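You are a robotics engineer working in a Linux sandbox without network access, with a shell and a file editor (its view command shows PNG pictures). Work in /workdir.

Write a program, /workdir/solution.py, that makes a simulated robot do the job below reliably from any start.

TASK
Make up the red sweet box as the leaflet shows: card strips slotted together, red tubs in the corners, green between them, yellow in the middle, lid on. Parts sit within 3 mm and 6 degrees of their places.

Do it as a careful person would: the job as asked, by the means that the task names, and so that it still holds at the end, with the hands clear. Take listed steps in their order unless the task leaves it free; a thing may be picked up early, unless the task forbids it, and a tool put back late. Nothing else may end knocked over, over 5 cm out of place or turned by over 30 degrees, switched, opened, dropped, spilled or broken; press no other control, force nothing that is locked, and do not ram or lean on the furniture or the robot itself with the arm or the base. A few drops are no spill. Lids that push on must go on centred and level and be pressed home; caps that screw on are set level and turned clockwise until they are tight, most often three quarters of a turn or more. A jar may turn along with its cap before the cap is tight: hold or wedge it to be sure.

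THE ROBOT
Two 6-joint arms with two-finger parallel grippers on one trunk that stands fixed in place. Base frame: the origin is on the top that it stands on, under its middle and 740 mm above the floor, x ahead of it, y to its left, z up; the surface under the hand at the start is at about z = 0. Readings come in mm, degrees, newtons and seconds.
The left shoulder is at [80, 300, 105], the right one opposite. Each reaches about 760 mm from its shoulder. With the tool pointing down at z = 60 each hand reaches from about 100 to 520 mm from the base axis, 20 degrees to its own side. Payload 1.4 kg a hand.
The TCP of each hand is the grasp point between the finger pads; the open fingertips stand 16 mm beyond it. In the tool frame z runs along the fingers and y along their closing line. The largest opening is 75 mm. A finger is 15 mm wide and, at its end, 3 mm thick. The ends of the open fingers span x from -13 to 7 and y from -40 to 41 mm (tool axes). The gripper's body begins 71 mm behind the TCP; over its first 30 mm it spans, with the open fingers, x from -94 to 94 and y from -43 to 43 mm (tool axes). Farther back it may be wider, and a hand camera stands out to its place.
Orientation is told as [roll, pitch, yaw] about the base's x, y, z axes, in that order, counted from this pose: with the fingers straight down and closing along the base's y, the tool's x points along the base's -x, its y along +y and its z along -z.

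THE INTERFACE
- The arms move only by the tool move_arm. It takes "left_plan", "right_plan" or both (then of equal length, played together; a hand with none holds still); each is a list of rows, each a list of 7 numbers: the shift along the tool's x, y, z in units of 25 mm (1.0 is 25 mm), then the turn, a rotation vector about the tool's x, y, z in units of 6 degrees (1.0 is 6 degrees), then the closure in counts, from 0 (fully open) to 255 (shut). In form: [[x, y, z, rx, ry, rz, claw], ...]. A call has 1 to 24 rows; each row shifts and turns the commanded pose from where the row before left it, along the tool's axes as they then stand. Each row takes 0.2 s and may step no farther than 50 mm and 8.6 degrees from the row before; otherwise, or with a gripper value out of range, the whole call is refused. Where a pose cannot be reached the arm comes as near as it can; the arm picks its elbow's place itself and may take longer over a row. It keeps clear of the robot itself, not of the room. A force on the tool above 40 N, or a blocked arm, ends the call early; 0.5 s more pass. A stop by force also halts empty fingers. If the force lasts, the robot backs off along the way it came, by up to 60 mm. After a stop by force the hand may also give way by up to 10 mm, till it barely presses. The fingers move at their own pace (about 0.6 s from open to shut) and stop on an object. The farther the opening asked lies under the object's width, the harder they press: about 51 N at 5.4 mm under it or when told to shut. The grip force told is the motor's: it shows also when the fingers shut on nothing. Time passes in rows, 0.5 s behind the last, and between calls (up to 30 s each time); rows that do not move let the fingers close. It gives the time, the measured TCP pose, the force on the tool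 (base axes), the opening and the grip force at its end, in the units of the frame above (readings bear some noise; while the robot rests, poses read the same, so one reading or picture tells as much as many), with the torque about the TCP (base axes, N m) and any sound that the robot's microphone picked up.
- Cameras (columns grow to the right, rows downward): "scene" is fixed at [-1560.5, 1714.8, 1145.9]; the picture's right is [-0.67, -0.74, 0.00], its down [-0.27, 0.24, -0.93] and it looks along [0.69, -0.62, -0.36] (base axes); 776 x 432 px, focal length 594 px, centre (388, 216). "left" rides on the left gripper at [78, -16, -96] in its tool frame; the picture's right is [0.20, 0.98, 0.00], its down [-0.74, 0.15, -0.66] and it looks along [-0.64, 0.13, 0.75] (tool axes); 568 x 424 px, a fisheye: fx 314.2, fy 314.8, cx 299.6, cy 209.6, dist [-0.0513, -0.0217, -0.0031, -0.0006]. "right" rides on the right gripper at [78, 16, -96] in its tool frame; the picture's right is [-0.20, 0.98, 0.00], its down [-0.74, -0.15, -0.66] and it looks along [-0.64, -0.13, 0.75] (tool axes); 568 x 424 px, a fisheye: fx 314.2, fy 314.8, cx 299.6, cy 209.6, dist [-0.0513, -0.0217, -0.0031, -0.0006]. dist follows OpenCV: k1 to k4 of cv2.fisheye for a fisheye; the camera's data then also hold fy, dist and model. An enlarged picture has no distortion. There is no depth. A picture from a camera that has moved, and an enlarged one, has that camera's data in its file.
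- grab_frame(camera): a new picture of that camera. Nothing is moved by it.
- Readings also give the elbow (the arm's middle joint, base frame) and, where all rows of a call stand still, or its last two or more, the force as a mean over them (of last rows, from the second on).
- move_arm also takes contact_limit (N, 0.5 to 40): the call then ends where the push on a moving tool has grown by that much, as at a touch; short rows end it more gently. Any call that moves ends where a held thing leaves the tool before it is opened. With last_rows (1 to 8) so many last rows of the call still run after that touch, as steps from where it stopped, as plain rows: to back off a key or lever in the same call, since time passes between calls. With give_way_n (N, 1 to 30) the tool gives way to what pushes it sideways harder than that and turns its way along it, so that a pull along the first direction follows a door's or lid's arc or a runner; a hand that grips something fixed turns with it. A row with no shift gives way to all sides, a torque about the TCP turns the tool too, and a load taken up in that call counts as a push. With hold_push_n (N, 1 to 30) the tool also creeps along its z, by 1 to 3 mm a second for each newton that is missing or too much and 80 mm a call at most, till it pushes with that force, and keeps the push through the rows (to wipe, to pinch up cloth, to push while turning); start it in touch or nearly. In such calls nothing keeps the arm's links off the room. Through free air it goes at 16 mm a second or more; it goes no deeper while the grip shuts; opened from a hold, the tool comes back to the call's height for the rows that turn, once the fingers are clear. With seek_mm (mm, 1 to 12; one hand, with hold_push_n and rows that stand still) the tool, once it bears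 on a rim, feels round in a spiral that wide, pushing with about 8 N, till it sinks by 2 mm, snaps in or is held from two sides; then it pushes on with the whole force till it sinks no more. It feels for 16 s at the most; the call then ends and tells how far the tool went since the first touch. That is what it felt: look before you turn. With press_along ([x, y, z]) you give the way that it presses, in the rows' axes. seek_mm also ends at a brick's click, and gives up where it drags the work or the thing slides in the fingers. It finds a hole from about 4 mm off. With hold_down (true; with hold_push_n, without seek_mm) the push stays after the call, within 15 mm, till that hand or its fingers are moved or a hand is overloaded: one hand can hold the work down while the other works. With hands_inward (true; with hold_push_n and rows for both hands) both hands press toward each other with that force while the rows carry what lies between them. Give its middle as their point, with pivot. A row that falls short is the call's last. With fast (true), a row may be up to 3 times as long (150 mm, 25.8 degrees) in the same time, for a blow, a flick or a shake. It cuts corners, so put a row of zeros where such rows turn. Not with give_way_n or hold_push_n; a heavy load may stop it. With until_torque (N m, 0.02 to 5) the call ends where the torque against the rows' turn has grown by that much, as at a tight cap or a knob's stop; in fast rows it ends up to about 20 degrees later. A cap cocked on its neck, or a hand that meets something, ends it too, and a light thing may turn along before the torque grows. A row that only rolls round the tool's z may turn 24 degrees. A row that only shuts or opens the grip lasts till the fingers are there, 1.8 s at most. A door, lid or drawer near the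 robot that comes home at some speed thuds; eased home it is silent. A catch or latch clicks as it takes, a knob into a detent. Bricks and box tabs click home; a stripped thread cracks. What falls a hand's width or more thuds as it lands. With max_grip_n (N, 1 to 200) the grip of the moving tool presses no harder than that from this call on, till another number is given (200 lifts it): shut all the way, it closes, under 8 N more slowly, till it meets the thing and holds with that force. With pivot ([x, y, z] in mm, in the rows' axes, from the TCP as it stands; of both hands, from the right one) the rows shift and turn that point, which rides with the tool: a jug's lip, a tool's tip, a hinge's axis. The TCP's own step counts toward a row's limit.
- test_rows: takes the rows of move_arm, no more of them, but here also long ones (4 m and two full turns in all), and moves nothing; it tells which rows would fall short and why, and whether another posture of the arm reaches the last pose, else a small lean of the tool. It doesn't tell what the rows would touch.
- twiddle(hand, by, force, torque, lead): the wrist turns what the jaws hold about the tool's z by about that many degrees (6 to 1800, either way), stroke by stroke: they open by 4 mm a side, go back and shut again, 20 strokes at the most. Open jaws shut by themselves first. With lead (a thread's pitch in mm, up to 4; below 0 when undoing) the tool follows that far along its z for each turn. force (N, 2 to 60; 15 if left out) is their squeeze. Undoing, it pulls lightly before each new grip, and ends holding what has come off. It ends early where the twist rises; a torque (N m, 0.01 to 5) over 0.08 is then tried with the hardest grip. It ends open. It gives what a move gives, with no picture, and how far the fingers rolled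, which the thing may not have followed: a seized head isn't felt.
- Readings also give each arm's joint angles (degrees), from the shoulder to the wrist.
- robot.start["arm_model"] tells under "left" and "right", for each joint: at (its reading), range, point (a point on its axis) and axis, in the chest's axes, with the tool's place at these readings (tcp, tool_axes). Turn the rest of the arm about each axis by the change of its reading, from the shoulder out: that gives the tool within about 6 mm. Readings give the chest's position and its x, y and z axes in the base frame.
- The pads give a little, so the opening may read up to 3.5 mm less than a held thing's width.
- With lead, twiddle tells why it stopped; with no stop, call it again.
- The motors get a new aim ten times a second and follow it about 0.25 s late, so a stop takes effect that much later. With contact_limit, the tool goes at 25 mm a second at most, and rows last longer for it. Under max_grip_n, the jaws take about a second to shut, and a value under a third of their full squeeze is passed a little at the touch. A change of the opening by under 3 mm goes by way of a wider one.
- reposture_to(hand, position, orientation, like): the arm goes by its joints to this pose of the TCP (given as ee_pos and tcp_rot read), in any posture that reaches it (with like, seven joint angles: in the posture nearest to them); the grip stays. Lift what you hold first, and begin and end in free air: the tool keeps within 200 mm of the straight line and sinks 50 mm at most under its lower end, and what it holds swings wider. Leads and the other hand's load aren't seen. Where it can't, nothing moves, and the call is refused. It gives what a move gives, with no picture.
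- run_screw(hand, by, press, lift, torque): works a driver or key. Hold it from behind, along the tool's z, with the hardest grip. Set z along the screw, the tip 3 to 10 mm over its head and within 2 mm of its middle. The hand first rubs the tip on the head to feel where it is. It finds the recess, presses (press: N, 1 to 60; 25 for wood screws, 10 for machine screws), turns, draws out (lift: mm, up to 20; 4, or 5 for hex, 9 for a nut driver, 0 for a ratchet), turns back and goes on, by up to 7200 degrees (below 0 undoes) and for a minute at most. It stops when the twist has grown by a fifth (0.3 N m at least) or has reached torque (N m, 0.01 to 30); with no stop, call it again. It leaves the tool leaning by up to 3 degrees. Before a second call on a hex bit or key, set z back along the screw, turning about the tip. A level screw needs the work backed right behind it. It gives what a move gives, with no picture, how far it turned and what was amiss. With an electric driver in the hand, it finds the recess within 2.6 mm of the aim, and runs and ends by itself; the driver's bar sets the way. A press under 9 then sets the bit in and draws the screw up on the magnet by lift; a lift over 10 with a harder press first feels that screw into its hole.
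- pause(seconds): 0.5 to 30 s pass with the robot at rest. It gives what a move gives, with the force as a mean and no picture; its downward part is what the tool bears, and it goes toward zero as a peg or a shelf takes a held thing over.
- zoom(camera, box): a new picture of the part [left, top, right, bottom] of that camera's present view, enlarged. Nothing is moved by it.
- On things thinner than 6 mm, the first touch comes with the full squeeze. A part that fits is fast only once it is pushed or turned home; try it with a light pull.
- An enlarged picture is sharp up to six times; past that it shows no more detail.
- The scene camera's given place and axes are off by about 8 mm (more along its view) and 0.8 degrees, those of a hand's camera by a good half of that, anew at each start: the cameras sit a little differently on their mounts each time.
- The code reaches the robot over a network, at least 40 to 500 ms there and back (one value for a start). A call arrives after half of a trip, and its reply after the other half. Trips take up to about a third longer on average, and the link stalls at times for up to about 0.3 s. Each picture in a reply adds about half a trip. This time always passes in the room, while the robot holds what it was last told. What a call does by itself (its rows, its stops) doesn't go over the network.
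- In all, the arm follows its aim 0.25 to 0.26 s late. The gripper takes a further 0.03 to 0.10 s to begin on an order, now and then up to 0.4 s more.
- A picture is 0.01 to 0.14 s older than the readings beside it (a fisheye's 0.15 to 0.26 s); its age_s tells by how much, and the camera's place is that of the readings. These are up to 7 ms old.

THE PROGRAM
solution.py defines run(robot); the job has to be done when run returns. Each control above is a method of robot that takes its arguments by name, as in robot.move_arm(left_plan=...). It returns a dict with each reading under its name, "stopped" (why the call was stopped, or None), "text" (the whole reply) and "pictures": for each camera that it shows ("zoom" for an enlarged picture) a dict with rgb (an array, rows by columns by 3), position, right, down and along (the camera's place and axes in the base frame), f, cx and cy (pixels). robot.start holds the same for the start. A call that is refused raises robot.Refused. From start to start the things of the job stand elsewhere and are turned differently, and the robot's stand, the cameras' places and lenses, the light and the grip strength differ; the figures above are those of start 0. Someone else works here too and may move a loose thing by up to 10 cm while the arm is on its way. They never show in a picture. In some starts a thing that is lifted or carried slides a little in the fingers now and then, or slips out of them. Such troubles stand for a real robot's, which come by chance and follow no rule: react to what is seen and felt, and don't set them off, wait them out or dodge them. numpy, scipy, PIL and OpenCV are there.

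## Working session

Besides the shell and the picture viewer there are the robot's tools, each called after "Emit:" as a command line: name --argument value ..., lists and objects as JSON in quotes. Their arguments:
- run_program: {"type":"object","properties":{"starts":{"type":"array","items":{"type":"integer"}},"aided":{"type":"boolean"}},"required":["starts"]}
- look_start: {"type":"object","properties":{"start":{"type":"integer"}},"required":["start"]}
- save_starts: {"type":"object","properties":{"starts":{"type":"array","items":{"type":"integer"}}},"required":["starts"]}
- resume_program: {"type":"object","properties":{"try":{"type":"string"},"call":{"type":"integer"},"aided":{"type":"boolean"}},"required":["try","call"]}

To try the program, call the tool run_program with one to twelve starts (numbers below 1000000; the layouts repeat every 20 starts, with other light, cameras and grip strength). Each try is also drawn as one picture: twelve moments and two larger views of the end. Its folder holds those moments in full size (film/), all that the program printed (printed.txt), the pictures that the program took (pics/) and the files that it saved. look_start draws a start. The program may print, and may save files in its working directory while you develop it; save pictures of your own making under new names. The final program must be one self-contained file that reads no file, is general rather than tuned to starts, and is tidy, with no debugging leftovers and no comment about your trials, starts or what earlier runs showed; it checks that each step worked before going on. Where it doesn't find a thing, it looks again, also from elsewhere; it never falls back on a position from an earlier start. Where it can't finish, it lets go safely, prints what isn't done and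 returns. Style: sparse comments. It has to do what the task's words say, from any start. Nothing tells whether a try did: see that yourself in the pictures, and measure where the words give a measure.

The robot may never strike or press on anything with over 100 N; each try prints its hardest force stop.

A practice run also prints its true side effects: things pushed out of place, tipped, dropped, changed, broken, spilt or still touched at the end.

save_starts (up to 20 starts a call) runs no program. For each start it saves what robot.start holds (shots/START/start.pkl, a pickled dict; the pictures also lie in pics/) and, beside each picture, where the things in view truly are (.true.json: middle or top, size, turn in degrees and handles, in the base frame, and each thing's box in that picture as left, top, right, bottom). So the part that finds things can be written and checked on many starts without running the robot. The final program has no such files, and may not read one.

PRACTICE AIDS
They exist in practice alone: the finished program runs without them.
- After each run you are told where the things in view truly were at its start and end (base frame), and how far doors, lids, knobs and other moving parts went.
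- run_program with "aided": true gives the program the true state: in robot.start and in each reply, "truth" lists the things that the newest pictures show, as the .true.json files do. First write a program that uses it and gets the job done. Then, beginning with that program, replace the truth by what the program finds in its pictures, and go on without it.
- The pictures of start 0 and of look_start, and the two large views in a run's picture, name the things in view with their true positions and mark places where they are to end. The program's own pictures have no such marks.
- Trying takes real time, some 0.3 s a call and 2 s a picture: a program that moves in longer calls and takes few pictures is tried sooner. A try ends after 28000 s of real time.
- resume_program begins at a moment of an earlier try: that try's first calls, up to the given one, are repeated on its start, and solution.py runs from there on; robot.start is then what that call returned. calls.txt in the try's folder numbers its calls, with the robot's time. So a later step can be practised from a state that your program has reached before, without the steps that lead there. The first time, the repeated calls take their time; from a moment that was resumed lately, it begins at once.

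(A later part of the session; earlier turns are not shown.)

```bash
cd /workdir && cat src/60_things.py src/70_job.py
```

```text
# ---------------------------------------------------------------- things

class Landmark:
    """A thing on the table whose place the filter keeps; guides are (colour, height, pattern)."""
    known = False

    def __init__(self, estimate):
        self.estimate, self.part = estimate, estimate.add([1, 1, 1])

    def place(self):
        return flat(*self.estimate.x[self.part])

    def spot(self):
        return self.estimate.x[self.part][:2] if self.known else np.array(self.usual)

    def disturb(self, distance, angle):
        self.estimate.loosen(self.part, [distance, distance, angle])

    def layers(self, view, T, clear):
        return [(self.model, clear)]


class Box(Landmark):
    name, symmetry, marks, usual, roughness = "box", 90, 130, (300, -50), 1.0
    bulk = block((-106, 106), (-106, 106), (0, FLOOR + TUB_H))

    def __init__(self, estimate):
        super().__init__(estimate)
        self.strips, self.tubs, self.cover = [], {}, None
        self.rebuild()

    def rebuild(self):
        self.model = Solid(box_pieces() + [piece for strip in self.strips for piece in strip_pieces(*strip)])
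        self.guides = [("yellow", 38, box_pattern)]
        if len(self.tubs) >= 5:
            self.guides.append(("green", FLOOR + TUB_H, cross_pattern))

    def layers(self, view, T, clear):
        """The gold edges that the tubs leave in sight, and the rings of the measured tubs."""
        if self.cover is not None:
            clear = clear & view.clear_of([apply(T @ self.cover, hull) for hull in LidLoad.hulls])
        between = clear & view.clear_of([tub_hull(T @ shift(*tub.top)) for tub in self.tubs.values()])
        return [(self.model, between)] + [(ring_model(tub.colour, tub.top, 28), clear)
                                          for tub in self.tubs.values() if tub.measured]


class Rack(Landmark):
    name, symmetry, marks, usual, roughness = "rack", 180, 90, (300, -270), 2.2
    bulk = block((-100, 100), (-62, 62), (0, RACK_TOP))

    def __init__(self, estimate):
        super().__init__(estimate)
        self.strips = dict.fromkeys(RACK_SEATS, False)
        self.rebuild()

    def rebuild(self):
        self.model = Solid(rack_pieces(self.strips))
        self.guides = [("yellow", 36, rack_pattern(list(self.strips) or RACK_SEATS))]


def cell_top(cell):
    return shift(PITCH * cell[0], PITCH * cell[1], FLOOR + TUB_H)


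class Tub:
    """An upright tub, known by the middle of its top."""
    measured = False

    def __init__(self, colour, top):
        self.colour, self.top = colour, top

    def apart(self, point):
        return np.linalg.norm(self.top[:2] - point[:2])


IN_HAND = (200, 0, 400, 200)


class Load:
    """A thing to carry; T is its pose in the tool frame.

    It goes to its seat by legs: the height to align at, the miss that will do, the heights to stop at.
    """
    T, origin, presses, tips_above = None, None, (), 0

    def gripped(self, arm):
        pass

    def refit(self, arm, view):
        """Measure the pose in the fingers again; it may have slid or swung between the pads."""
        slides = [nudge([x, 0, z, 0, swing, 0]) for x in (-6, 0, 6) for z in (0, 6) for swing in (-16, -8, 0, 8, 16)]
        fit = self.match(view, arm.mount @ self.T)
        if not fit.good(0.85, self.marks):
            fit = max([fit] + [self.match(view, arm.mount @ slide @ self.T) for slide in slides], key=Fit.merit)
        if fit.good(0.6, self.marks):
            self.T = inv(arm.mount) @ fit.T


class StripLoad(Load):
    name, opening, force, widths, depth, lift = "strip", 24, 200, (1.1, 4.5), 16, 42
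    clearance, release, marks = 78, 20, 40
    grasps = [tool((0, 0, 0), 0, lean) for lean in (0, 10, 20)]
    legs, presses = [(40, 2.5, (33, 24, 10, 0))], (7,)
    hulls = [block((-92, 92), (-2, 2), (0, -STRIP_H))]
    points = block((-92, 92), [0], [-STRIP_H])

    def __init__(self, slots_up):
        self.model = Solid(strip_pieces(slots_up), spacing=1.0)

    def match(self, view, T):
        return Fit(view, [(self.model, view.hand)], T, spread(2, 0.02, 2, 0.03, 2, 0.03), 6)

    def refit(self, arm, view):
        super().refit(arm, arm.view(IN_HAND))

    def gripped(self, arm):
        """Seen edge-on, its height is best known from the rack; the picture gives the rest."""
        view = arm.view(IN_HAND)
        fit = Fit(view, [(self.model, view.hand)], arm.mount @ self.T, spread(1, 1, 0.02, 1, 0.02, 1), 8)
        if fit.good(0.5, self.marks):
            self.T = inv(arm.mount) @ fit.T


class TubLoad(Load):
    opening, force, widths, depth, lift = 68, 30, (46, 57), 18, 66
    clearance, release, marks, tips_above = 88, 64, 22, RIM
    grasps = [tool((0, 0, -2), 0, lean) for lean in (-10, 0, 10, 20, 30)]
    legs = [(40, 7.0, (26, 12, 4)), (2, 1.5, ())]
    hulls = [tub_hull(np.eye(4))]
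    points = block([0], [0], (0, -TUB_H))

    def __init__(self, colour):
        self.colour, self.name = colour, colour + " tub"

    def match(self, view, T):
        return Fit(view, [(RINGS[self.colour], view.hand)], T, spread(4, 1, 4, 2, 6, 0.1), 10)


class LidLoad(Load):
    name, opening, force, widths, depth, lift = "lid", 50, 40, (20, 30), 14, 58
    clearance, release, marks = 80, 50, 40
    grasps = [tool((0, 0, KNOB_TOP + 2), yaw, lean) for yaw in (0, 30, 60) for lean in (10, 20)]
    legs, presses = [(50, 5.0, (36, 27)), (24, 2.0, (18, 13, 8, 2))], (6, 18)
    hulls = lid_hulls()
    points = block((-100, 100), (-100, 100), [0])

    def match(self, view, T):
        return Fit(view, [(LID, view.hand)], T, spread(3, 3, 3, 3, 3, 3), 12)
# ---------------------------------------------------------------- seeing and handling

# Places to look from, about an arm's base: radius, azimuth and the hand's turn, inward.
LOOKOUTS = ((200, 10, 0), (260, 60, -25), (230, -45, 15), (370, 25, 0), (370, -25, 0),
            (380, 60, 0), (240, -30, 80), (240, 45, -80), (330, -65, 0))
LOOK_HEIGHT = 120.0
HAND_OUTLINE = np.vstack([block([8], (-40, 40), [16]), block([100], (-35, 35), [-80]), block((20, -94), (-94, 94), [-71])])
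WIGGLE = ((0, 0), (3, 0), (-3, 0), (0, 3), (0, -3))


class Bench:
    """What the robot knows of the table, and the moves that all steps share."""

    def __init__(self, robot):
        self.robot, self.estimate = robot, Filter()
        self.arms = self.left, self.right = [Arm(robot, hand, self.estimate) for hand in ("left", "right")]
        self.box, self.rack = Box(self.estimate), Rack(self.estimate)
        self.tubs, self.lid, self.busy = [], flat(330, -500), list(self.arms)

    # ---- moving

    def use(self, arm):
        for other in self.busy:
            if other is not arm:
                other.travel(tool((200, 470 * other.side, 125), 50 * other.side), 125, self.overhang)
        self.busy = [arm]

    def change_to(self, arm):
        """An arm that has rested first takes its bearings on the box."""
        if self.busy != [arm]:
            self.find(arm, self.box)

    def overhang(self, arm, T):
        """How far the hand or its load at T reaches behind the box, where the leaflet leans."""
        held = [apply(arm.load.T, hull) for hull in arm.load.hulls] if arm.load else []
        x, y, z = apply(T, np.vstack([HAND_OUTLINE, *held])).T
        box_x, box_y = self.box.spot()
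        aside = np.maximum(np.abs(y - box_y + 75) - 305, 0)
        return max(np.max(x - max(box_x + 140, 400) - 0.45 * z - 1.5 * aside), 0)

    def safe_height(self, arm, T):
        if arm.load is None:
            return 105
        return arm.load.clearance + T[2, 3] - apply(T @ arm.load.T, arm.load.points)[:, 2].min()

    def go(self, arm, T):
        """Travel to T above everything on the table, with the other arm out of the way."""
        self.use(arm)
        arm.travel(T, self.safe_height(arm, T), self.overhang)

    def overlook(self, arm, spot, turn=0.0, lean=0.0):
        """Go where the hand's camera has a good view of a spot on the table."""
        way = np.asarray(spot[:2]) - arm.base[:2]
        yaw = np.arctan2(way[1], way[0]) / DEG + turn
        way = way - 35 * flat(0, 0, yaw)[:2, 0]
        way = unit(way) * np.clip(np.linalg.norm(way), 175, 410)
        if arm.load:
            lean = tool_angles(inv(arm.load.T))[1]
        T = tool((*(arm.base[:2] + way), LOOK_HEIGHT), yaw, lean)
        T[2, 3] = max(self.safe_height(arm, T), LOOK_HEIGHT)
        self.go(arm, shift(x=-self.overhang(arm, T)) @ T)

    def lookouts(self, arm, spot, spot_first=False):
        """Visit the arm's lookouts, the nearest to a spot first."""
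        stops = [(arm.base[:2] + (radius + 35) * flat(0, 0, -arm.side * azimuth)[:2, 0], -arm.side * turn)
                 for radius, azimuth, turn in LOOKOUTS]
        stops.sort(key=lambda stop: np.linalg.norm(stop[0] - spot[:2]))
        for place, turn in [(spot, 0)] * spot_first + stops:
            self.overlook(arm, place, turn)
            yield

    # ---- looking

    def sight(self, arm, thing, view=None):
        """Find a landmark in a picture and learn from it; false if it does not show."""
        view = view or arm.view()
        estimate, world = self.estimate, arm.world()
        held = [apply(arm.mount @ arm.load.T, hull) for hull in arm.load.hulls] if arm.load else []
        clear = view.hand & view.clear_of(held)
        keep = min(arm.fading(arm.q), 0.95)
        estimate.loosen(arm.slack, SLACK * np.sqrt(1 - keep ** 2), keep)
        arm.q_seen = arm.q

        def predict(x):
            return arm.mount @ inv(arm.pose_at(arm.q, x)) @ flat(*x[thing.part])

        def match(T, prior, reach):
            return Fit(view, thing.layers(view, T, clear), T, prior, reach)

        fit = None
        if thing.known:
            T, doubt = estimate.expect(predict)
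            reach = np.clip(3 * np.sqrt(np.trace(doubt[:3, :3])), 6, 14)
            fit = match(T, 4 * doubt + spread(3, 3, 1.5, 0.5, 0.5, 1.5), reach)
        if not (fit and (fit.good(0.65, 45) or fit.good(0.5, 100))):
            if thing is not self.box and self.box.known:
                clear = clear & view.clear_of([apply(world @ self.box.place(), self.box.bulk)])
            yaws = estimate.x[thing.part][2] + np.arange(-thing.symmetry / 2, thing.symmetry / 2, 5)
            guesses = [guess for guide in thing.guides for guess in level_guesses(view, clear, world, *guide, yaws)]
            fits = [match(world @ flat(*guess), spread(12, 12, 15, 3, 3, 5), 14) for guess in guesses]
            fits = [match(fit.T, spread(5, 5, 5, 2, 2, 2), 5) for fit in fits if fit.good(0.5, 30)]
            fit = max(fits, key=Fit.merit, default=None)
            if not (fit and fit.good(0.7, thing.marks)):
                return False
        self.learn(arm, thing, predict, fit)
        return True

    def learn(self, arm, thing, predict, fit):
        """Put a sighting down to the arm's errors if they can explain it, else to a move of the thing."""
        estimate, before = self.estimate, self.box.place()
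        for limit in (30, 20) if thing.known else ():
            if estimate.correct(predict, fit, thing.roughness, limit):
                drift = self.box.place() @ inv(before)
                for tub in self.tubs:
                    tub.top = apply(drift, tub.top)
                return
            estimate.loosen(arm.slack, 3 * SLACK)
            thing.disturb(3, 1)
        place = inv(arm.world()) @ fit.T
        estimate.x[thing.part] = *place[:2, 3], heading(place)
        thing.disturb(100, 30)
        thing.known = True
        estimate.correct(predict, fit, thing.roughness)

    def find(self, arm, thing):
        """Look for a landmark where it was last, then from everywhere else."""
        if not any(self.sight(arm, thing) for _ in self.lookouts(arm, thing.spot(), True)):
            raise Trouble(f"the {thing.name} is not to be seen")

    def notice_lid(self, arm, view):
        """The lid's pose if it is in the picture; it may lie on the table or on the box."""
        world, layers = arm.world(), [(LID, view.hand)]
        fit = Fit(view, layers, world @ self.lid, spread(6, 6, 6, 2, 2, 3), 14)
        if not fit.good(0.75, 60):
            yaws = heading(self.lid) + np.arange(-45, 45, 5)
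            fits = [Fit(view, layers, world @ flat(*guess, z), spread(12, 12, 15, 5, 5, 5), 16) for z in (0, 25, 50)
                    for guess in level_guesses(view, view.hand, world, "red", LID_H + z, lid_pattern, yaws)]
            fit = max(fits, key=Fit.merit, default=None)
            if not (fit and fit.good(0.75, 70)):
                return None
        self.lid = inv(world) @ fit.T
        return self.lid

    def notice_tubs(self, arm, view):
        """Bring the list of loose tubs up to date; gives those in the picture."""
        world, placed = arm.world(), self.placed_tubs()
        seen = [Tub(colour, (inv(world) @ fit.T)[:3, 3]) for colour, fit in find_tubs(view, world)]
        seen = [tub for tub in seen if all(tub.apart(top) > 20 for top in placed)]
        self.tubs = [old for old in self.tubs if all(old.apart(tub.top) > 45 for tub in seen)] + seen
        return seen

    def placed_tubs(self):
        return [apply(self.box.place(), tub.top) for tub in self.box.tubs.values()]

    # ---- planning

    def comfort(self, arm, T, lift):
        """How well an arm works from T up to lift above it; minus infinity if not at all."""
        q = arm.joints(T, 1)
        room = min(arm.chain.room(q), arm.chain.room(arm.joints(shift(z=lift) @ T, 1)))
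        body = apply(T, [(85, -16 * arm.side, -90), (-15, 70, -80), (-15, -70, -80), (-90, 0, -80)])
        posts = np.array([self.left.base, self.right.base, (0, 0, 0)])
        space = np.linalg.norm(body[:, None, :2] - posts[:, :2], axis=2).min()
        if room < 1.5 or space < 55:
            return -np.inf
        lean = abs(tool_angles(T)[1] - 3)
        return min(room, 7) + min(space, 100) / 8 - abs(q[5]) / 60 - lean / 25 - max(lean - 18, 0) / 2

    def crowding(self, T, opening):
        """A penalty for open fingers at T coming near the tubs around them."""
        tops = [top for top in self.placed_tubs() + [tub.top for tub in self.tubs]
                if 25 < np.linalg.norm(top[:2] - T[:2, 3]) < 120]
        low, high = np.array(FINGER[:2])
        cuts = [low + s * (high - low) for s in np.linspace(0, 1, 10)]
        corners = apply(T, [(x, side * (opening / 2 + y), z) for z, near, far, inner, outer in cuts
                            for x, y in ((near, outer), (far, inner + 1.5)) for side in (-1, 1)])
        space = min((np.linalg.norm(corner[:2] - top[:2]) - TUB_R for top in tops for corner in corners
                     if corner[2] < top[2] + 2), default=99)
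        return np.inf if space < 0.5 else max(8 - space, 0)

    def options(self, load, places, opening=None):
        """For each arm and grasp, the best of these equal poses of the load, as (score, index)."""
        result = {}
        for k, grasp in enumerate(load.grasps):
            poses = [place @ grasp for place in places]
            penalties = [self.crowding(T, opening) if opening else 0 for T in poses]
            for arm in self.arms:
                result[arm, k] = max((self.comfort(arm, T, min(load.lift, 50)) - penalty, index)
                                     for index, (T, penalty) in enumerate(zip(poses, penalties)))
        return result

    def best_way(self, source, target):
        """The best way to carry between two sets of options."""
        return max((Way(score + target[arm, k][0] + (arm in self.busy), arm, k, index)
                    for (arm, k), (score, index) in source.items()), key=lambda way: way.score)

    # ---- taking and putting

    def take(self, arm, load, grasp, place, locate):
        """Grip the load at place; locate(view) gives its pose afresh, or None."""
        def look():
            now = locate(arm.view())
            if now is None or np.abs(gap(place, now)).max() > 25:
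                raise Trouble(f"the {load.name} is not where it was")
            return now @ grasp

        self.go(arm, shift(z=load.depth + 28) @ place @ grasp)
        arm.grip(load.opening)
        goal = look()
        arm.settle(shift(z=load.depth + 7) @ goal, within=1.5)
        arm.line(goal, 5)
        for _ in range(3):
            goal = look()
            if arm.off(goal, FINGERTIPS) < 1.5:
                break
            if arm.off(goal, FINGERTIPS) > 6:
                raise Trouble(f"the {load.name} is not between the fingers")
            arm.settle(goal)
        before = arm.where()
        arm.grip(0, load.force)
        if not load.widths[0] <= arm.opening <= load.widths[1]:
            arm.grip(load.opening)
            raise Trouble(f"the fingers missed the {load.name}")
        load.T = inv(before) @ goal @ inv(grasp)
        load.T[1, 3] -= apply(load.T, grasp[:3, 3])[1]
        arm.load, load.origin = load, goal @ inv(grasp)
        load.gripped(arm)
        arm.rise(load.lift, 5)

    def align(self, arm, thing, seat, height, enough):
        """Bring the load over its seat in a landmark, by sight; gives the tool's goal or None."""
        load = arm.load
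        for _ in range(5):
            view = arm.view()
            load.refit(arm, view)
            if not self.sight(arm, thing, view):
                return None
            goal, points = thing.place() @ seat @ inv(load.T), apply(load.T, load.points)
            goal[2, 3] += max(load.tips_above + 16 - goal[2, 3], 0)
            off, aside = arm.off(shift(z=height) @ goal, points), (goal - arm.where())[:2, 3]
            if np.linalg.norm(aside) > (25 if height >= 40 else 7):
                return None
            if np.linalg.norm(aside) > 5:
                arm.line(shift(*aside) @ arm.where())
            if arm.settle(shift(z=height) @ goal, points, 0.8) and off < enough:
                return goal
        return None

    def lower(self, arm, goal, stages):
        """Go down by stages, with a wiggle where the load catches; false if it stays caught."""
        for height in stages:
            for x, y in WIGGLE:
                arm.line(shift(z=height) @ goal @ shift(x, y), 3, free=height > 5 and not (x or y))
                if arm.where()[2, 3] - goal[2, 3] < max(height, 0) + 3.5:
                    break
            else:
                return False
        return True

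    def seat(self, arm, thing, seat):
        """From above, bring the load into its seat; false if it does not get there."""
        for height, enough, stages in arm.load.legs:
            goal = self.align(arm, thing, seat, height, enough)
            if goal is None or not self.lower(arm, goal, stages):
                return False
        for depth in arm.load.presses:
            arm.line(shift(z=-depth) @ goal, 3, free=False)
        if arm.load.presses:
            arm.relax()
        return True

    def put(self, arm, thing, seats):
        """Set the load into one of these equal seats of a landmark and let go; gives that seat."""
        load, tried = arm.load, np.zeros(len(seats))
        for _ in range(5):
            poses = [thing.place() @ seat @ inv(load.T) for seat in seats]
            scores = [self.comfort(arm, T, min(load.lift - 8, 44)) - isinstance(load, TubLoad) * min(self.crowding(T, 62), 20)
                      for T in poses]
            best = np.argmax(scores - 3 * tried)
            if scores[best] == -np.inf:
                break
            tried[best] += 1
            self.go(arm, shift(z=load.lift) @ poses[best])
            if self.seat(arm, thing, seats[best]):
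                self.release(arm)
                thing.disturb(1, 0.5)
                return seats[best]
            arm.rise(max(poses[best][2, 3] + load.lift - arm.where()[2, 3], 1), 5)
            thing.disturb(3, 1)
            self.find(arm, thing)
        raise Trouble(f"the {load.name} does not go into its place")

    def release(self, arm):
        load, arm.load = arm.load, None
        arm.grip(load.release)
        arm.rise(load.depth + 16, 6)

    def put_back(self, arm):
        """Set the load down where it was taken."""
        load = arm.load
        goal = load.origin @ inv(load.T)
        self.go(arm, shift(z=load.lift) @ goal)
        arm.settle(shift(z=16) @ goal, apply(load.T, load.points), 0.6)
        self.lower(arm, goal, range(12, -5, -4))
        arm.relax()
        self.release(arm)


Way = namedtuple("Way", "score arm grasp index")
```

```bash
cd /workdir && cat src/80_steps.py src/95_debug.py
```

```text
# ---------------------------------------------------------------- the steps

CELLS = {(i, j): ("yellow", "green", "red")[abs(i) + abs(j)] for i in (-1, 0, 1) for j in (-1, 0, 1)}
STRIPS = [(slots_up, offset) for slots_up in (True, False) for offset in (PITCH / 2, -PITCH / 2)]
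TUB_YAWS = [flat(0, 0, 45 * k + turn) for k in (1, 3, 5, 7) for turn in (0, -12, 12, 45)]


class Job(Bench):
    def find_fingers(self, arm):
        for _ in range(3):
            arm.grip(75)
            fit = fit_fingers(arm.view(), arm.opening, arm.mount)
            if fit.good(0.75, 100):
                arm.mount = fit.T
                return
            next(self.lookouts(arm, np.random.uniform(-500, 500, 2)))
        raise Trouble(f"the {arm.hand} camera does not show the fingers")

    def calibrate(self, arm):
        """Views of the box from several sides tell the filter how the arm is bent."""
        self.find(arm, self.box)
        for turn, lean in ((-55, 10), (55, -5), (0, 20)):
            self.overlook(arm, self.box.spot(), turn, lean)
            self.sight(arm, self.box)

    # ---- strips

    def read_rack(self):
        """Which strips stand slots up: their top edge is broken at the slots."""
        arm, rack = self.right, self.rack
        self.find(arm, rack)
        for turn in (50, -50, 0, 80):
            self.overlook(arm, rack.spot(), turn)
            view = arm.view()
            rack.known = False
            if self.sight(arm, rack, view):
                dips = {seat: slot_dip(view, arm.world() @ rack.place() @ shift(y=seat, z=RACK_TOP))
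                        for seat in RACK_SEATS}
                least, second, third, _ = sorted(dips.values())
                if least >= 0 and second < 0.2 and third > 0.33:
                    rack.strips = {seat: dip > 0.3 for seat, dip in dips.items()}
                    rack.rebuild()
                    return
        raise Trouble("the strips in the rack cannot be told apart")

    def insert_strip(self, slots_up, offset):
        rack, box, load = self.rack, self.box, StripLoad(slots_up)
        seat = max((seat for seat, kind in rack.strips.items() if kind == slots_up), key=abs)
        turns = [flat(0, 0, 0), flat(0, 0, 180)]
        sources = [shift(y=seat, z=RACK_TOP) @ turn for turn in turns]
        seats = [flat(0, 0, 0 if slots_up else 90) @ shift(y=offset, z=RIM) @ turn for turn in turns]
        way = self.best_way(self.options(load, [rack.place() @ T for T in sources]),
                            self.options(load, [box.place() @ T for T in seats]))
        if way.score == -np.inf:
            raise Trouble("no arm reaches both rack and box")
        arm, source = way.arm, sources[way.index]
        self.take(arm, load, load.grasps[way.grasp], rack.place() @ source,
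                  lambda view: rack.place() @ source if self.sight(arm, rack, view) else None)
        del rack.strips[seat]
        rack.rebuild()
        rack.disturb(1, 0.5)
        seat = self.put(arm, box, seats)
        box.strips.append((slots_up, seat))
        box.rebuild()
        self.strip_miss(arm, slots_up, seat)

    def strip_miss(self, arm, slots_up, seat):
        """How far a strip's top edge is from home, seen from the side; None if it does not show."""
        model = Solid(strip_pieces(slots_up), spacing=2.0)
        top = model.points[:, 2] > -1
        model.points, model.tangents = model.points[top], model.tangents[top]
        way = self.box.spot() - arm.base[:2]
        across = wrap(heading(self.box.place() @ seat) + 90 - np.arctan2(way[1], way[0]) / DEG, 180)
        for view in self.views_of_box(arm, np.clip([across, across - 30, across + 30], -75, 75)):
            T = arm.world() @ self.box.place() @ seat
            fit = Fit(view, [(model, view.hand)], T, spread(0.5, 0.1, 5, 0.1, 3, 0.05), 8)
            if fit.good(0.4, 40):
                return gap(T, fit.T)
        return None

    # ---- tubs

    def gather(self, cells):
        """Look around until a loose tub is known for each of these cells."""
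        def enough():
            return not Counter(CELLS[cell] for cell in cells) - Counter(tub.colour for tub in self.tubs)

        spot = self.tubs[-1].top if self.tubs else np.array([250, 250])
        for arm in self.arms:
            if enough():
                return
            self.change_to(arm)
            for _ in self.lookouts(arm, spot):
                self.notice_tubs(arm, arm.view())
                if enough():
                    return
        raise Trouble("a tub is not to be seen")

    def choose_tub(self, cells):
        """The next move as (tub, cell, way); the cell that the fewest tubs can reach comes first."""
        tops = {cell: self.box.place() @ cell_top(cell) for cell in CELLS if cell not in self.box.tubs}
        sources = {tub: self.options(TubLoad, [shift(*tub.top) @ turn for turn in TUB_YAWS], TubLoad.opening)
                   for tub in self.tubs if tub.colour in {CELLS[cell] for cell in cells}}
        targets = {cell: self.options(TubLoad, [T @ turn for turn in TUB_YAWS], 62) for cell, T in tops.items()}

        def free(cell, tub):
            return all(other is tub or other.apart(tops[cell][:3, 3]) > 52 for other in self.tubs)

        def moves(cell, via):
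            """Ways to bring a tub of the cell's colour to via, best first."""
            found = [(tub, via, self.best_way(source, targets[via])) for tub, source in sources.items()
                     if tub.colour == CELLS[cell] and free(via, tub if via == cell else None)]
            return sorted((move for move in found if move[2].score > -np.inf), key=lambda move: -move[2].score)

        direct = {cell: moves(cell, cell) for cell in cells}
        for cell in sorted(cells, key=lambda cell: [len(direct[cell])] + [move[2].score for move in direct[cell]]):
            if direct[cell]:
                return direct[cell][0]
            # No arm reaches both: pass the tub on through another cell.
            relays = [move for via in tops if via != cell and free(cell, None)
                      and self.best_way(targets[via], targets[cell]).score > -np.inf for move in moves(cell, via)]
            if relays:
                return max(relays, key=lambda move: move[2].score + self.best_way(targets[move[1]], targets[cell]).score)
        raise Trouble("no arm can bring a tub to an empty cell")

    def move_tub(self, cells):
        self.gather(cells)
        tub, cell, way = self.choose_tub(cells)
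        arm, box, load, turn = way.arm, self.box, TubLoad(tub.colour), TUB_YAWS[way.index]
        grasp = load.grasps[way.grasp]
        self.change_to(arm)

        def locate(view):
            self.tubs = [other for other in self.tubs if other.apart(tub.top) > 25]
            near = [now for now in self.notice_tubs(arm, view) if now.apart(tub.top) < 25]
            if near:
                if near[0].colour != tub.colour:
                    return None
                tub.top = near[0].top
            else:
                # Glare can hide the colour, but hardly the ring.
                fit = ring_fit(view, tub.colour, arm.world() @ shift(*tub.top), spread(5, 5, 3, 1, 1, 0.1), 10)
                if not (fit and fit.good(0.6, 32)):
                    return None
                tub.top = (inv(arm.world()) @ fit.T)[:3, 3]
            place = shift(*tub.top) @ turn
            return place if self.crowding(place @ grasp, load.opening) < np.inf else None

        self.take(arm, load, grasp, shift(*tub.top) @ turn, locate)
        self.tubs = [other for other in self.tubs if other.apart(tub.top) > 25]
        self.put(arm, box, [cell_top(cell) @ turn for turn in TUB_YAWS])
        box.tubs[cell] = Tub(tub.colour, cell_top(cell)[:3, 3])
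        box.rebuild()
        self.check_tubs(arm, [cell], (None, 0, 60, -60), 1.9)

    def views_of_box(self, arm, turns):
        """Pictures that show the box; a turn of None is the present place."""
        for turn in turns:
            if turn is not None:
                self.overlook(arm, self.box.spot(), turn)
            view = arm.view()
            if self.sight(arm, self.box, view):
                yield view
            elif turn is not None:
                self.find(arm, self.box)

    def check_tubs(self, arm, cells, turns, within):
        """Measure the tubs in these cells; one that sits wrong counts as loose again."""
        box, unseen = self.box, set(cells)
        for view in self.views_of_box(arm, turns):
            for cell in list(unseen):
                tub, T = box.tubs[cell], arm.world() @ box.place() @ cell_top(cell)
                fit = ring_fit(view, tub.colour, T, spread(4, 4, 2, 2, 2, 0.1), 10)
                if fit and fit.count > 36:
                    unseen.remove(cell)
                    miss = gap(T, fit.T)
                    tub.top, tub.measured = cell_top(cell)[:3, 3] + miss[:3], True
                    if tub.colour != CELLS[cell] or np.hypot(*miss[:2]) > within or abs(miss[2]) > 3:
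                        del box.tubs[cell]
                        self.tubs.append(Tub(tub.colour, apply(box.place(), tub.top)))
            if not unseen:
                break
        for cell in unseen:
            del box.tubs[cell]
        box.rebuild()

    def fill(self, colours):
        for _ in range(20):
            cells = [cell for cell, colour in CELLS.items() if colour in colours and cell not in self.box.tubs]
            if not cells:
                return
            self.persist(self.move_tub, cells)
        raise Trouble("the tubs do not stay in their cells")

    # ---- lid

    def find_lid(self):
        spot = self.lid[:2, 3]
        for arm in (self.right, self.left):
            self.change_to(arm)
            for _ in self.lookouts(arm, spot, spot_first=arm is self.right):
                if self.notice_lid(arm, arm.view()) is not None:
                    return
        raise Trouble("the lid is not to be seen")

    def close_box(self):
        box, load = self.box, LidLoad()
        self.find_lid()
        turns = [flat(0, 0, 90 * k) for k in range(4)]
        seats = [shift(z=SHOULDER) @ turn for turn in turns]
        way = self.best_way(self.options(load, [self.lid @ T for T in turns]),
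                            self.options(load, [box.place() @ T for T in seats]))
        if way.score == -np.inf:
            raise Trouble("no arm reaches both lid and box")
        arm, turn = way.arm, turns[way.index]
        self.take(arm, load, load.grasps[way.grasp], self.lid @ turn,
                  lambda view: None if self.notice_lid(arm, view) is None else self.lid @ turn)
        box.cover, self.lid = None, box.place() @ seats[0]
        self.put(arm, box, seats)
        box.cover = seats[0]
        for view in self.views_of_box(arm, (None, 0, 60, -60)):
            if self.notice_lid(arm, view) is not None:
                miss = gap(box.place() @ seats[0], self.lid)
                if np.linalg.norm(miss[:3]) < 2.5 and np.linalg.norm(miss[3:]) < 1.5:
                    return
        raise Trouble("the lid is not home")

    # ---- the whole

    def persist(self, step, *arguments):
        for attempts_left in range(4, -1, -1):
            try:
                return step(*arguments)
            except Trouble:
                self.free_hands()
                if not attempts_left:
                    raise

    def free_hands(self):
        for arm in self.arms:
            if arm.load:
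                try:
                    self.put_back(arm)
                except Slipped:
                    pass
            if arm.opening < 15:
                arm.grip(75)

    def prepare(self):
        for arm in self.arms:
            self.persist(self.find_fingers, arm)
        for arm in self.arms:
            self.persist(self.calibrate, arm)
        self.persist(self.read_rack)

    def review_tubs(self):
        self.right.grip(75)
        self.check_tubs(self.right, self.box.tubs, (0, 70, -70, 35, -35), 2.3)

    def work(self):
        self.prepare()
        for slots_up, offset in STRIPS[len(self.box.strips):]:
            self.persist(self.insert_strip, slots_up, offset)
        for _ in range(4):
            self.fill(("green", "yellow"))
            self.fill(("green", "yellow", "red"))
            self.persist(self.review_tubs)
            if len(self.box.tubs) == len(CELLS):
                break
        else:
            raise Trouble("the tubs do not stay in their cells")
        self.persist(self.close_box)
        self.use(None)


def run(robot):
    Job(robot).work()


# ================= development only
import pickle, traceback, functools
from PIL import Image
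np.set_printoptions(precision=1, suppress=True, linewidth=200)
D = dict(n=0, calls=0, t=0, log=[], view=None, truth=None)
def say(*a):
    with open('trace.txt', 'a') as f: print(f"[{D['calls']:3d} p{D['n']:<3d}]", *a, file=f)
    if a[0] in ('TROUBLE', 'STOP', 'SOUND', 'END') and not (MODE.get('quiet') and a[0] != 'END'): print(f"[{D['calls']:3d} p{D['n']:<3d}]", *a)
def overlay(view, fits, tag):
    im = np.clip(view.rgb, 0, 255).astype(np.uint8).copy()
    for f in fits:
        if f is None or not hasattr(f, 'points'): continue
        for u, h in zip(view.project(apply(f.T, f.points)), f.hit):
            cv2.circle(im, tuple(int(round(x)) for x in u), 1, (0, 255, 255) if h else (255, 0, 255), -1)
    Image.fromarray(im).save(f"ov{view.n:03d}_{tag}.jpg", quality=88)
def wrapm(cls, name):
    def deco(f):
        old = getattr(cls, name)
        setattr(cls, name, lambda self, *a, **k: f(old, self, *a, **k))
    return deco
class Spy:
    def __init__(s, r): s.r = r; s.start = r.start; s.Refused = r.Refused
    def __getattr__(s, name):
        def call(**k):
            fake = False
            if name == 'move_arm':
                key = [x for x in k if 'plan' in x][0]; rows = k[key]; hand = key[:-5]
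                if D.get('drop') is not None and getattr(D['job'], hand).load and np.abs(np.array(rows)[:, :6]).max() > 0:
                    if D['drop'] < len(rows):
                        n = D['drop']; rows = k[key] = rows[:n] + [r[:6] + [0.0] for r in rows[n:n + 2]]; fake = True; D['drop'] = None
                    else: D['drop'] -= len(rows)
                for r in rows: D['cmd'] = D['cmd'] @ nudge(np.array(r[:6]) * [25, 25, 25, 6, 6, 6])
            rep = getattr(s.r, name)(**k); D['calls'] += 1; D['last'] = rep
            D['fake'] = fake and not rep['stopped']
            if D['fake']: rep['stopped'] = 'EMULATED: the held thing left the tool'
            if rep.get('truth'): D['truth'] = rep['truth']
            if name == 'move_arm' and (rep['stopped'] or any('reach' in x for x in rep)):
                say('STOP', rep['stopped'], [(x, rep[x]) for x in rep if 'reach' in x])
            for x in rep:
                if 'sound' in x or 'hear' in x: say('SOUND', x, rep[x])
            if rep.get('pictures'): D['pic'] = list(rep['pictures'].values())[0]
            return rep
        return call
import json
MODE = json.load(open('/workdir/mode.json'))
RNG = np.random.default_rng(MODE.get('seed', 0))
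@wrapm(Arm, 'send')
def _(old, self, rows, **k):
    D['cmd'] = D.setdefault('aims', {}).get(self.hand, self.first)
    try: return old(self, rows, **k)
    except Slipped:
        if D['fake']: self.aim = D['cmd']; self.claw = 0.0
        raise
    finally: D['aims'][self.hand] = D['cmd'] if D['fake'] or not (D['last']['stopped'] or any('reach' in x for x in D['last'])) else self.read
@wrapm(Arm, '__init__')
def _(old, self, *a):
    old(self, *a); self.first = self.read
@wrapm(Job, 'take')
def _(old, self, arm, load, *a, **k):
    D['drop'] = None; kind = load.name.split()[-1]
    old(self, arm, load, *a, **k)
    D['takes'] = D.get('takes', 0) + 1
    if type(load).__name__ in ('TubLoad', 'StripLoad', 'LidLoad') and not D.get('dropped') and RNG.random() < MODE.get(kind, 0):
        D['drop'] = int(RNG.integers(0, 16)); D['dropped'] = MODE.get('rest', True)
    else: D['dropped'] = D.get('dropped') and type(load).__name__ not in ('TubLoad', 'StripLoad', 'LidLoad')
@wrapm(Arm, 'view')
def _(old, self, *a, **k):
    v = old(self, *a, **k); D['n'] += 1; v.n = D['n']; D['view'] = v
    D['log'].append(dict(n=v.n, call=D['calls'], hand=self.hand, pic=D['pic'], mount=self.mount, where=self.where(), q=self.q, opening=self.opening, gains=v.gains,
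        load=self.load and (self.load.name, self.load.T.copy()), truth=D['truth'], places={t.name: t.place() for t in (D['job'].box, D['job'].rack)}, lid=D['job'].lid,
        strips=list(D['job'].box.strips), tubs={c: (t.colour, t.top.copy()) for c, t in D['job'].box.tubs.items()}, rack=dict(D['job'].rack.strips)))
    return v
@wrapm(Filter, 'correct')
def _(old, self, predict, fit, *a, **k):
    D['learnt'] = fit; D['corr'] += 1; return old(self, predict, fit, *a, **k)
@wrapm(Fit, 'good')
def _(old, self, *a, **k):
    D['fit'] = self; return old(self, *a, **k)
@wrapm(Job, 'sight')
def _(old, self, arm, thing, view=None):
    D['corr'] = 0; view = view or arm.view(); before = inv(arm.where()) @ thing.place()
    ok = old(self, arm, thing, view)
    if ok:
        f = D['learnt']; overlay(view, [f], thing.name)
        say('sight', arm.hand[0], thing.name, f'{f.share:.2f}/{f.count}', ['', '', 'SURPRISE', 'MOVED'][D['corr']], self.estimate.x[thing.part], 'change', gap(before, inv(arm.where()) @ thing.place()))
    else: say('sight', arm.hand[0], thing.name, 'NOT FOUND')
    return ok
@wrapm(Load, 'refit')
def _(old, self, arm, view):
    T = self.T; old(self, arm, view); f = D['fit']; g = gap(T, self.T)
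    overlay(view, [f], 'load'); say('load', self.name, f'{f.share:.2f}/{f.count}', g, 'NOT SEEN' if T is self.T else 'SLID' if np.abs(g).max() > 2.5 else '')
@wrapm(StripLoad, 'gripped')
def _(old, self, arm):
    T = self.T.copy(); old(self, arm); f = D['fit']; overlay(D['view'], [f], 'load'); say('gripped', f'{f.share:.2f}/{f.count}', gap(T, self.T), self.T[:3, 3])
@wrapm(Arm, 'settle')
def _(old, self, T, points=FINGERTIPS, *a, **k):
    c = D['calls']; b = self.off(T, points); ok = old(self, T, points, *a, **k)
    say(f"settle {b:.1f} -> {self.off(T, points):.1f} in {D['calls'] - c}")
    return ok
@wrapm(Arm, 'line')
def _(old, self, T, step=8.0, free=True):
    ok = old(self, T, step, free)
    if step == 3:
        w = self.where(); say('push', 'z %.1f' % T[2, 3], 'miss', w[:3, 3] - T[:3, 3], gap(T, w)[3:], 'F', np.array(D['last'][self.hand + '_wrist_force']), 'lag', self.chain.inverse(self.aim) - self.q)
    return ok
@wrapm(Arm, 'grip')
def _(old, self, opening, *a, **k):
    w = self.where(); old(self, opening, *a, **k); say('grip', opening, '->', self.opening, D['last'][self.hand + '_grip_force'], 'moved', gap(w, self.where()))
@wrapm(Job, 'take')
def _(old, self, arm, load, grasp, place, *a, **k):
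    say('TAKE', load.name, arm.hand, 'at', place[:3, 3], 'tool', tool_angles(place @ grasp)); return old(self, arm, load, grasp, place, *a, **k)
@wrapm(Job, 'check_tubs')
def _(old, self, arm, cells, *a):
    cells = {c: self.box.tubs[c] for c in cells}; old(self, arm, list(cells), *a)
    for c, t in cells.items(): say('CHECK', c, t.top - cell_top(c)[:3, 3] if t.measured else None, c in self.box.tubs)
@wrapm(Job, 'strip_miss')
def _(old, self, *a):
    r = old(self, *a); f = D['fit']; overlay(D['view'], [f], 'strip'); say('CHECK strip', f'{f.share:.2f}/{f.count}', r); return r
@wrapm(Job, 'notice_lid')
def _(old, self, arm, view):
    T = self.lid; r = old(self, arm, view); f = D['fit']
    if r is None: say('lid NOT FOUND')
    else: overlay(view, [f], 'lid'); say('lid', f'{f.share:.2f}/{f.count}', r[:3, 3], 'change', gap(T, r))
    return r
@wrapm(Job, 'close_box')
def _(old, self):
    old(self); say('CHECK lid', gap(self.box.place() @ shift(z=SHOULDER), self.lid))
import sys, types, os
def register():
    m = types.ModuleType(__name__); m.__dict__.update(globals()); sys.modules[__name__] = m
class Pk(pickle.Pickler):
    def persistent_id(s, o):
        if isinstance(o, Spy): return 'robot'
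        if isinstance(o, (Fit, Solid, Line)) or (isinstance(o, types.FunctionType) and '<' in o.__qualname__): return 'none'
class Up(pickle.Unpickler):
    def persistent_load(s, k): return D['robot'] if k == 'robot' else None
@wrapm(Job, 'notice_tubs')
def _(old, self, arm, view):
    seen = old(self, arm, view); say('tubs', ' '.join(f'{t.colour[0]}{t.top.round().astype(int)}'.replace(' ', ',').replace(',,', ',') for t in seen), 'known', len(self.tubs)); return seen
@wrapm(Job, 'persist')
def _(old, self, step, *a):
    with open(f"state{D['calls']:03d}.pkl", 'wb') as f: Pk(f).dump((self, D['n'], D['calls']))
    def logged(*a):
        try: return step(*a)
        except Trouble as t: say('TROUBLE', t); raise
    return old(self, logged, *a)
@wrapm(Job, 'release')
def _(old, self, arm):
    D['drop'] = None; say('RELEASE', arm.load.name, 'tool', tool_angles(arm.where()), 'load in box', gap(self.box.place(), arm.where() @ arm.load.T)[:5]); old(self, arm)
@wrapm(Job, '__init__')
def _(old, self, robot):
    D['job'] = self; old(self, robot)
_run = run
def run(robot):
    register(); D['robot'] = Spy(robot)
    try:
        if robot.start['t'] > 1:
            j, D['n'], D['calls'] = Up(open(open('/workdir/resume.txt').read().strip(), 'rb')).load()
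            D['job'] = j; j.box.rebuild(); j.rack.rebuild(); Job.prepare = lambda s: None
            j.work()
        elif MODE.get('script'): exec(open('/workdir/' + MODE['script']).read(), globals())
        else: _run(D['robot'])
    except Exception: say(traceback.format_exc()); say('END', traceback.format_exc().splitlines()[-1])
    j = D['job']
    for a in (j.left, j.right): say(a.hand, 'offsets', j.estimate.x[a.offsets], 'footing', j.estimate.x[a.footing], 'tip', j.estimate.x[a.tip])
    with open('log.pkl', 'wb') as f: pickle.dump(D['log'], f)
```

```bash
cd /workdir && echo '{}' > mode.json && cat x_dropstrip.py && cat x_drop.py && cat dev.py pv.py sm.sh edit.py && cat t34.py
```

```text
j = Job(D['robot']); j.prepare()
RNG = np.random.default_rng(int(j.box.spot()[0]))
for k, s in enumerate(STRIPS):
    MODE['strip'] = float(k >= RNG.integers(0, 3))
    try: j.insert_strip(*s)
    except Trouble as t:
        say('TROUBLE', t); arm = j.busy[0]; spot = arm.where()[:2, 3]
        if arm.load: j.free_hands()
        if isinstance(t, Slipped):
            arm.grip(75); j.rack.strips.pop(max((seat for seat, kind in j.rack.strips.items() if kind == s[0]), key=abs, default=None), None) if len(j.rack.strips) > 3 - k else 0
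            for turn in (0, 60, -60):
                j.overlook(arm, spot, turn); v = arm.view()
                say('DROP', spot, [(x['centre'], x['yaw'], x['tilt']) for x in D['truth'] or [] if 'card' in x['name'] and (x['tilt'] > 2 or x['centre'][2] not in (23, 25))])
j = Job(D['robot']); j.prepare()
for s in STRIPS: j.persist(j.insert_strip, *s)
for k in range(13):
    cells = [c for c in CELLS if c not in j.box.tubs and any(t.colour == CELLS[c] for t in j.tubs)] if k else list(CELLS)
    if not cells: break
    if not k: j.gather(cells)
    j.gather = lambda cells: None
    try: j.move_tub([cells[RNG.integers(len(cells))]])
    except Trouble as t:
        say('TROUBLE', t); arm = j.busy[0]; spot = arm.where()[:2, 3]
        if arm.load: j.free_hands()
        if isinstance(t, Slipped):
            arm.grip(75)
            for turn in (0, 60, -60):
                j.overlook(arm, spot, turn); v = arm.view(); j.notice_tubs(arm, v)
                say('DROP', spot, [(x['name'][:3], x['centre'], x['tilt']) for x in D['truth'] or [] if 'tub' in x['name'] and 'tray' not in x['name'] and x['tilt'] > 5])
import glob,pickle,time
from PIL import Image
from sheet import sheet
for _f in sorted(glob.glob('/workdir/src/[1-8][05]_*.py')): exec(compile(open(_f).read(),_f,'exec'))
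np.set_printoptions(precision=2,suppress=True,linewidth=170)
def campose(p):
    u,_,v=np.linalg.svd(np.array([p['right'],p['down'],p['along']]).T); return pose(u@v,p['position'])
def rpose(r,h):
    a=r[h+'_tcp_rot']; return tool(r[h+'_ee_pos'],a[2],-a[1],a[0])
def show(view,fits,scale=1.0,raw=None):
    im=cv2.resize(np.clip(view.rgb,0,255).astype(np.uint8),None,fx=scale,fy=scale,interpolation=cv2.INTER_CUBIC)
    for f in fits:
        if f is None or not hasattr(f,'points'): continue
        for u,h in zip(view.project(apply(f.T,f.points)),f.hit):
            cv2.circle(im,tuple(int(round(x)) for x in (u+.5)*scale-.5),1,(0,255,255) if h else (255,0,255),-1)
    return Image.fromarray(im)
_logs={}
def entry(run,n):
    if run not in _logs: _logs.clear(); _logs[run]={e['n']:e for e in pickle.load(open(f'/workdir/runs/{run}/log.pkl','rb'))}
    e=_logs[run][n]; v=View(e['pic'],e['gains'])
    v.hand=v.clear_of([apply(e['mount'],h) for h in gripper_hulls(e['opening'])])
    return e,v,e['mount']@inv(e['where'])
def boxof(e):
    box=Box(Filter()); box.strips=e['strips']
    for c,(k,top) in e['tubs'].items(): box.tubs[c]=Tub(k,top); box.tubs[c].measured=bool(np.any(top!=cell_top(c)[:3,3]))
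    box.rebuild(); return box
# python3 pv.py cols scale run:n ...   -> tmp/a.jpg
import sys,pickle,numpy as np,cv2
from PIL import Image
cols,sc=int(sys.argv[1]),float(sys.argv[2]); ims=[]; cache={}
for a in sys.argv[3:]:
    if ':' in a: r,n=a.split(':')
    else: n=a
    if r not in cache: cache={r:{e['n']:e for e in pickle.load(open(f'runs/{r}/log.pkl','rb'))}}
    im=np.array(cache[r][int(n)]['pic']['rgb'])[:424,:568].astype(np.uint8).copy()
    im=cv2.resize(im,None,fx=sc,fy=sc,interpolation=cv2.INTER_AREA if sc<1 else cv2.INTER_CUBIC)
    cv2.putText(im,r[4:]+':'+n,(3,14),0,.45,(255,255,0),1); ims.append(im)
while len(ims)%cols: ims.append(ims[0]*0)
Image.fromarray(np.vstack([np.hstack(ims[i:i+cols]) for i in range(0,len(ims),cols)])).save('tmp/a.jpg',quality=90)
#!/bin/bash
# short digest of runs
for r in "$@"; do echo "== $r"; grep -h "CHECK\|TROUBLE\|STOP\|NOT\|SLID\|MOVED\|SOUND\|END" $r/trace.txt | awk '(!/CHECK \(/ || /False/) && !/CHECK strip/ && !/say\(/' | cut -c1-150 | head -${N:-14}
python3 - $r <<'P'
import sys,re,numpy as np
t=open(sys.argv[1]+'/trace.txt').read()
m=[np.hypot(*map(float,x.split()[:2])) for x in re.findall(r'CHECK \(.*?\) \[(.*?)\]',t)]
s=[list(map(float,x.split())) for x in re.findall(r'CHECK strip \S+ \[(.*?)\]',t)]
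print('tub misses',np.round(m,1).tolist(),'strip z',[x[2] for x in s],'takes',' '.join(a[0]+b for a,b in re.findall(r'TAKE .*?(left|right) at.*?tool \[\s*\S+\s+-?(\d+)',t)))
P
done
def sub(f,*pairs):
    s=open(f).read()
    for a,b in zip(pairs[::2],pairs[1::2]):
        assert a in s,a
        s=s.replace(a,b)
    open(f,'w').write(s)
from dev import *
import sys
SK=tub_patches()
def prep(run,n):
    e,v,w=entry(run,n)
    v.tubs=find_tubs(v,w); return e,v,w
def teach(run,ns):
    looks={c:Looks(SK) for c in RINGS}
    for n in ns:
        e,v,w=prep(run,n)
        for c,f in v.tubs:
            near=[tub_hull(g.T) for _,g in v.tubs if np.linalg.norm(g.T[:3,3])<np.linalg.norm(f.T[:3,3])]
            looks[c].learn(v,f.T@shift(z=-27),v.hand&v.clear_of(near))
    return looks
KNOWN={'016_start7':[(329,254,62)]}
def sight(looks,c,run,n):
    e,v,w=prep(run,n)
    clear=v.hand&v.clear_of([tub_hull(f.T) for _,f in v.tubs]+[tub_hull(w@e['places']['box']@shift(*top)) for _,top in e['tubs'].values()])
    B=w@e['places']['box']
    cut=lambda r,z0,z1:[apply(B,block((x,x+r/2),(y,y+r/2),(z0,z1))) for x in np.arange(-r,r,r/2) for y in np.arange(-r,r,r/2)]
    regions=[1-v.clear_of(cut(106,0,22)),1-v.clear_of(cut(94,24,40))]
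    clear&=v.clear_of([tub_hull(w@shift(*t)) for t in KNOWN.get(run,[])])
    return v,w,looks[c].evidence(v,clear,regions)
def draw(v,w,T,ev):
    im=np.clip(v.rgb,0,255).astype(np.uint8).copy()
    for r,z,col in((27,27,(0,255,255)),(27,13,(0,255,255)),(25,-27,(255,0,255))):
        cv2.polylines(im,[v.project(apply(w@T,circle(r,24,z))).round().astype(np.int32)],True,col,1)
    e=np.clip(128+50*np.dstack([ev[0],ev[2],ev[2]]),0,255).astype(np.uint8)
    u=v.project(apply(w@T,[0,0,0])).round().astype(int); u=np.clip(u,90,[568-90,424-90])
    return [x[u[1]-90:u[1]+90,u[0]-90:u[0]+90] for x in (im,e)]
cases=[('019_start15',range(48,54),'green',(144,145,146),(386,134,35,23)),('019_start15',range(48,54),'green',(65,66,67),(478,263,34,87)),
('019_start16',range(44,49),'green',(62,63,64),(382,83,34,24)),('019_start16',range(44,49),'green',(69,70,71),(453,71,26,87)),
('019_start17',range(39,44),'green',(56,57,58),(312,137,34,87)),('019_start17',range(39,44),'green',(61,62,63),(368,32,33,66)),
('019_start17',range(39,44),'red',(74,75,76),(183,-21,47,39)),('019_start17',range(39,44),'red',(96,97,98),(174,-148,48,48)),('019_start17',range(39,44),'red',(117,118,119),(244,-25,49,120)),
('018_start14',(66,67,68),'red',(82,83,85),(289,-12,37,90)),('016_start7',(96,97,98,103,104),'red',(129,130,131),(311,183,33,90))]
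if len(sys.argv)>1: cases=[(r,t,c,ns,(x,y,0,0)) for r,t,ns,x,y in [('019_start17',range(39,44),(45,46,47),230,-20),('019_start17',range(39,44),(45,46,47),300,60),('019_start16',range(44,49),(50,51,52),300,60),('019_start16',range(44,49),(56,57,58),300,0),('019_start15',range(48,54),(105,106,107),390,-60),('018_start14',(50,51,66,67,68),(70,73,74),240,-100)] for c in RINGS]
if __name__=='__main__':
  tiles=[]; L={}
  for run,tn,c,ns,tr in cases:
    if run not in L: L[run]=teach(run,tn)
    looks=L[run]; S=[sight(looks,c,run,n) for n in ns]; t0=time.time()
    T,sc=looks[c].locate(S,np.array([tr[0]-30,tr[1]-40,24]),np.array([tr[0]+40,tr[1]+50,80]))
    print(run,c,tr,T[:3,3].round(),'tilt',round(np.arccos(T[2,2])/DEG),'score %.2f filled'%sc,'%.1fs'%(time.time()-t0), 'upright found',[min([np.linalg.norm((inv(w)@f.T)[:2,3]-T[:2,3]) for _,f in v.tubs]+[99]).__round__() for v,w,_ in S])
    if c=='red' and tr[3]>60 or 0: tiles+=[np.hstack(draw(v,w,T,ev)) for v,w,ev in S]
  while len(tiles)%3: tiles.append(tiles[0]*0)
  Image.fromarray(np.vstack([np.hstack(tiles[i:i+3]) for i in range(0,len(tiles),3)])).save('tmp/a.jpg',quality=90)
```

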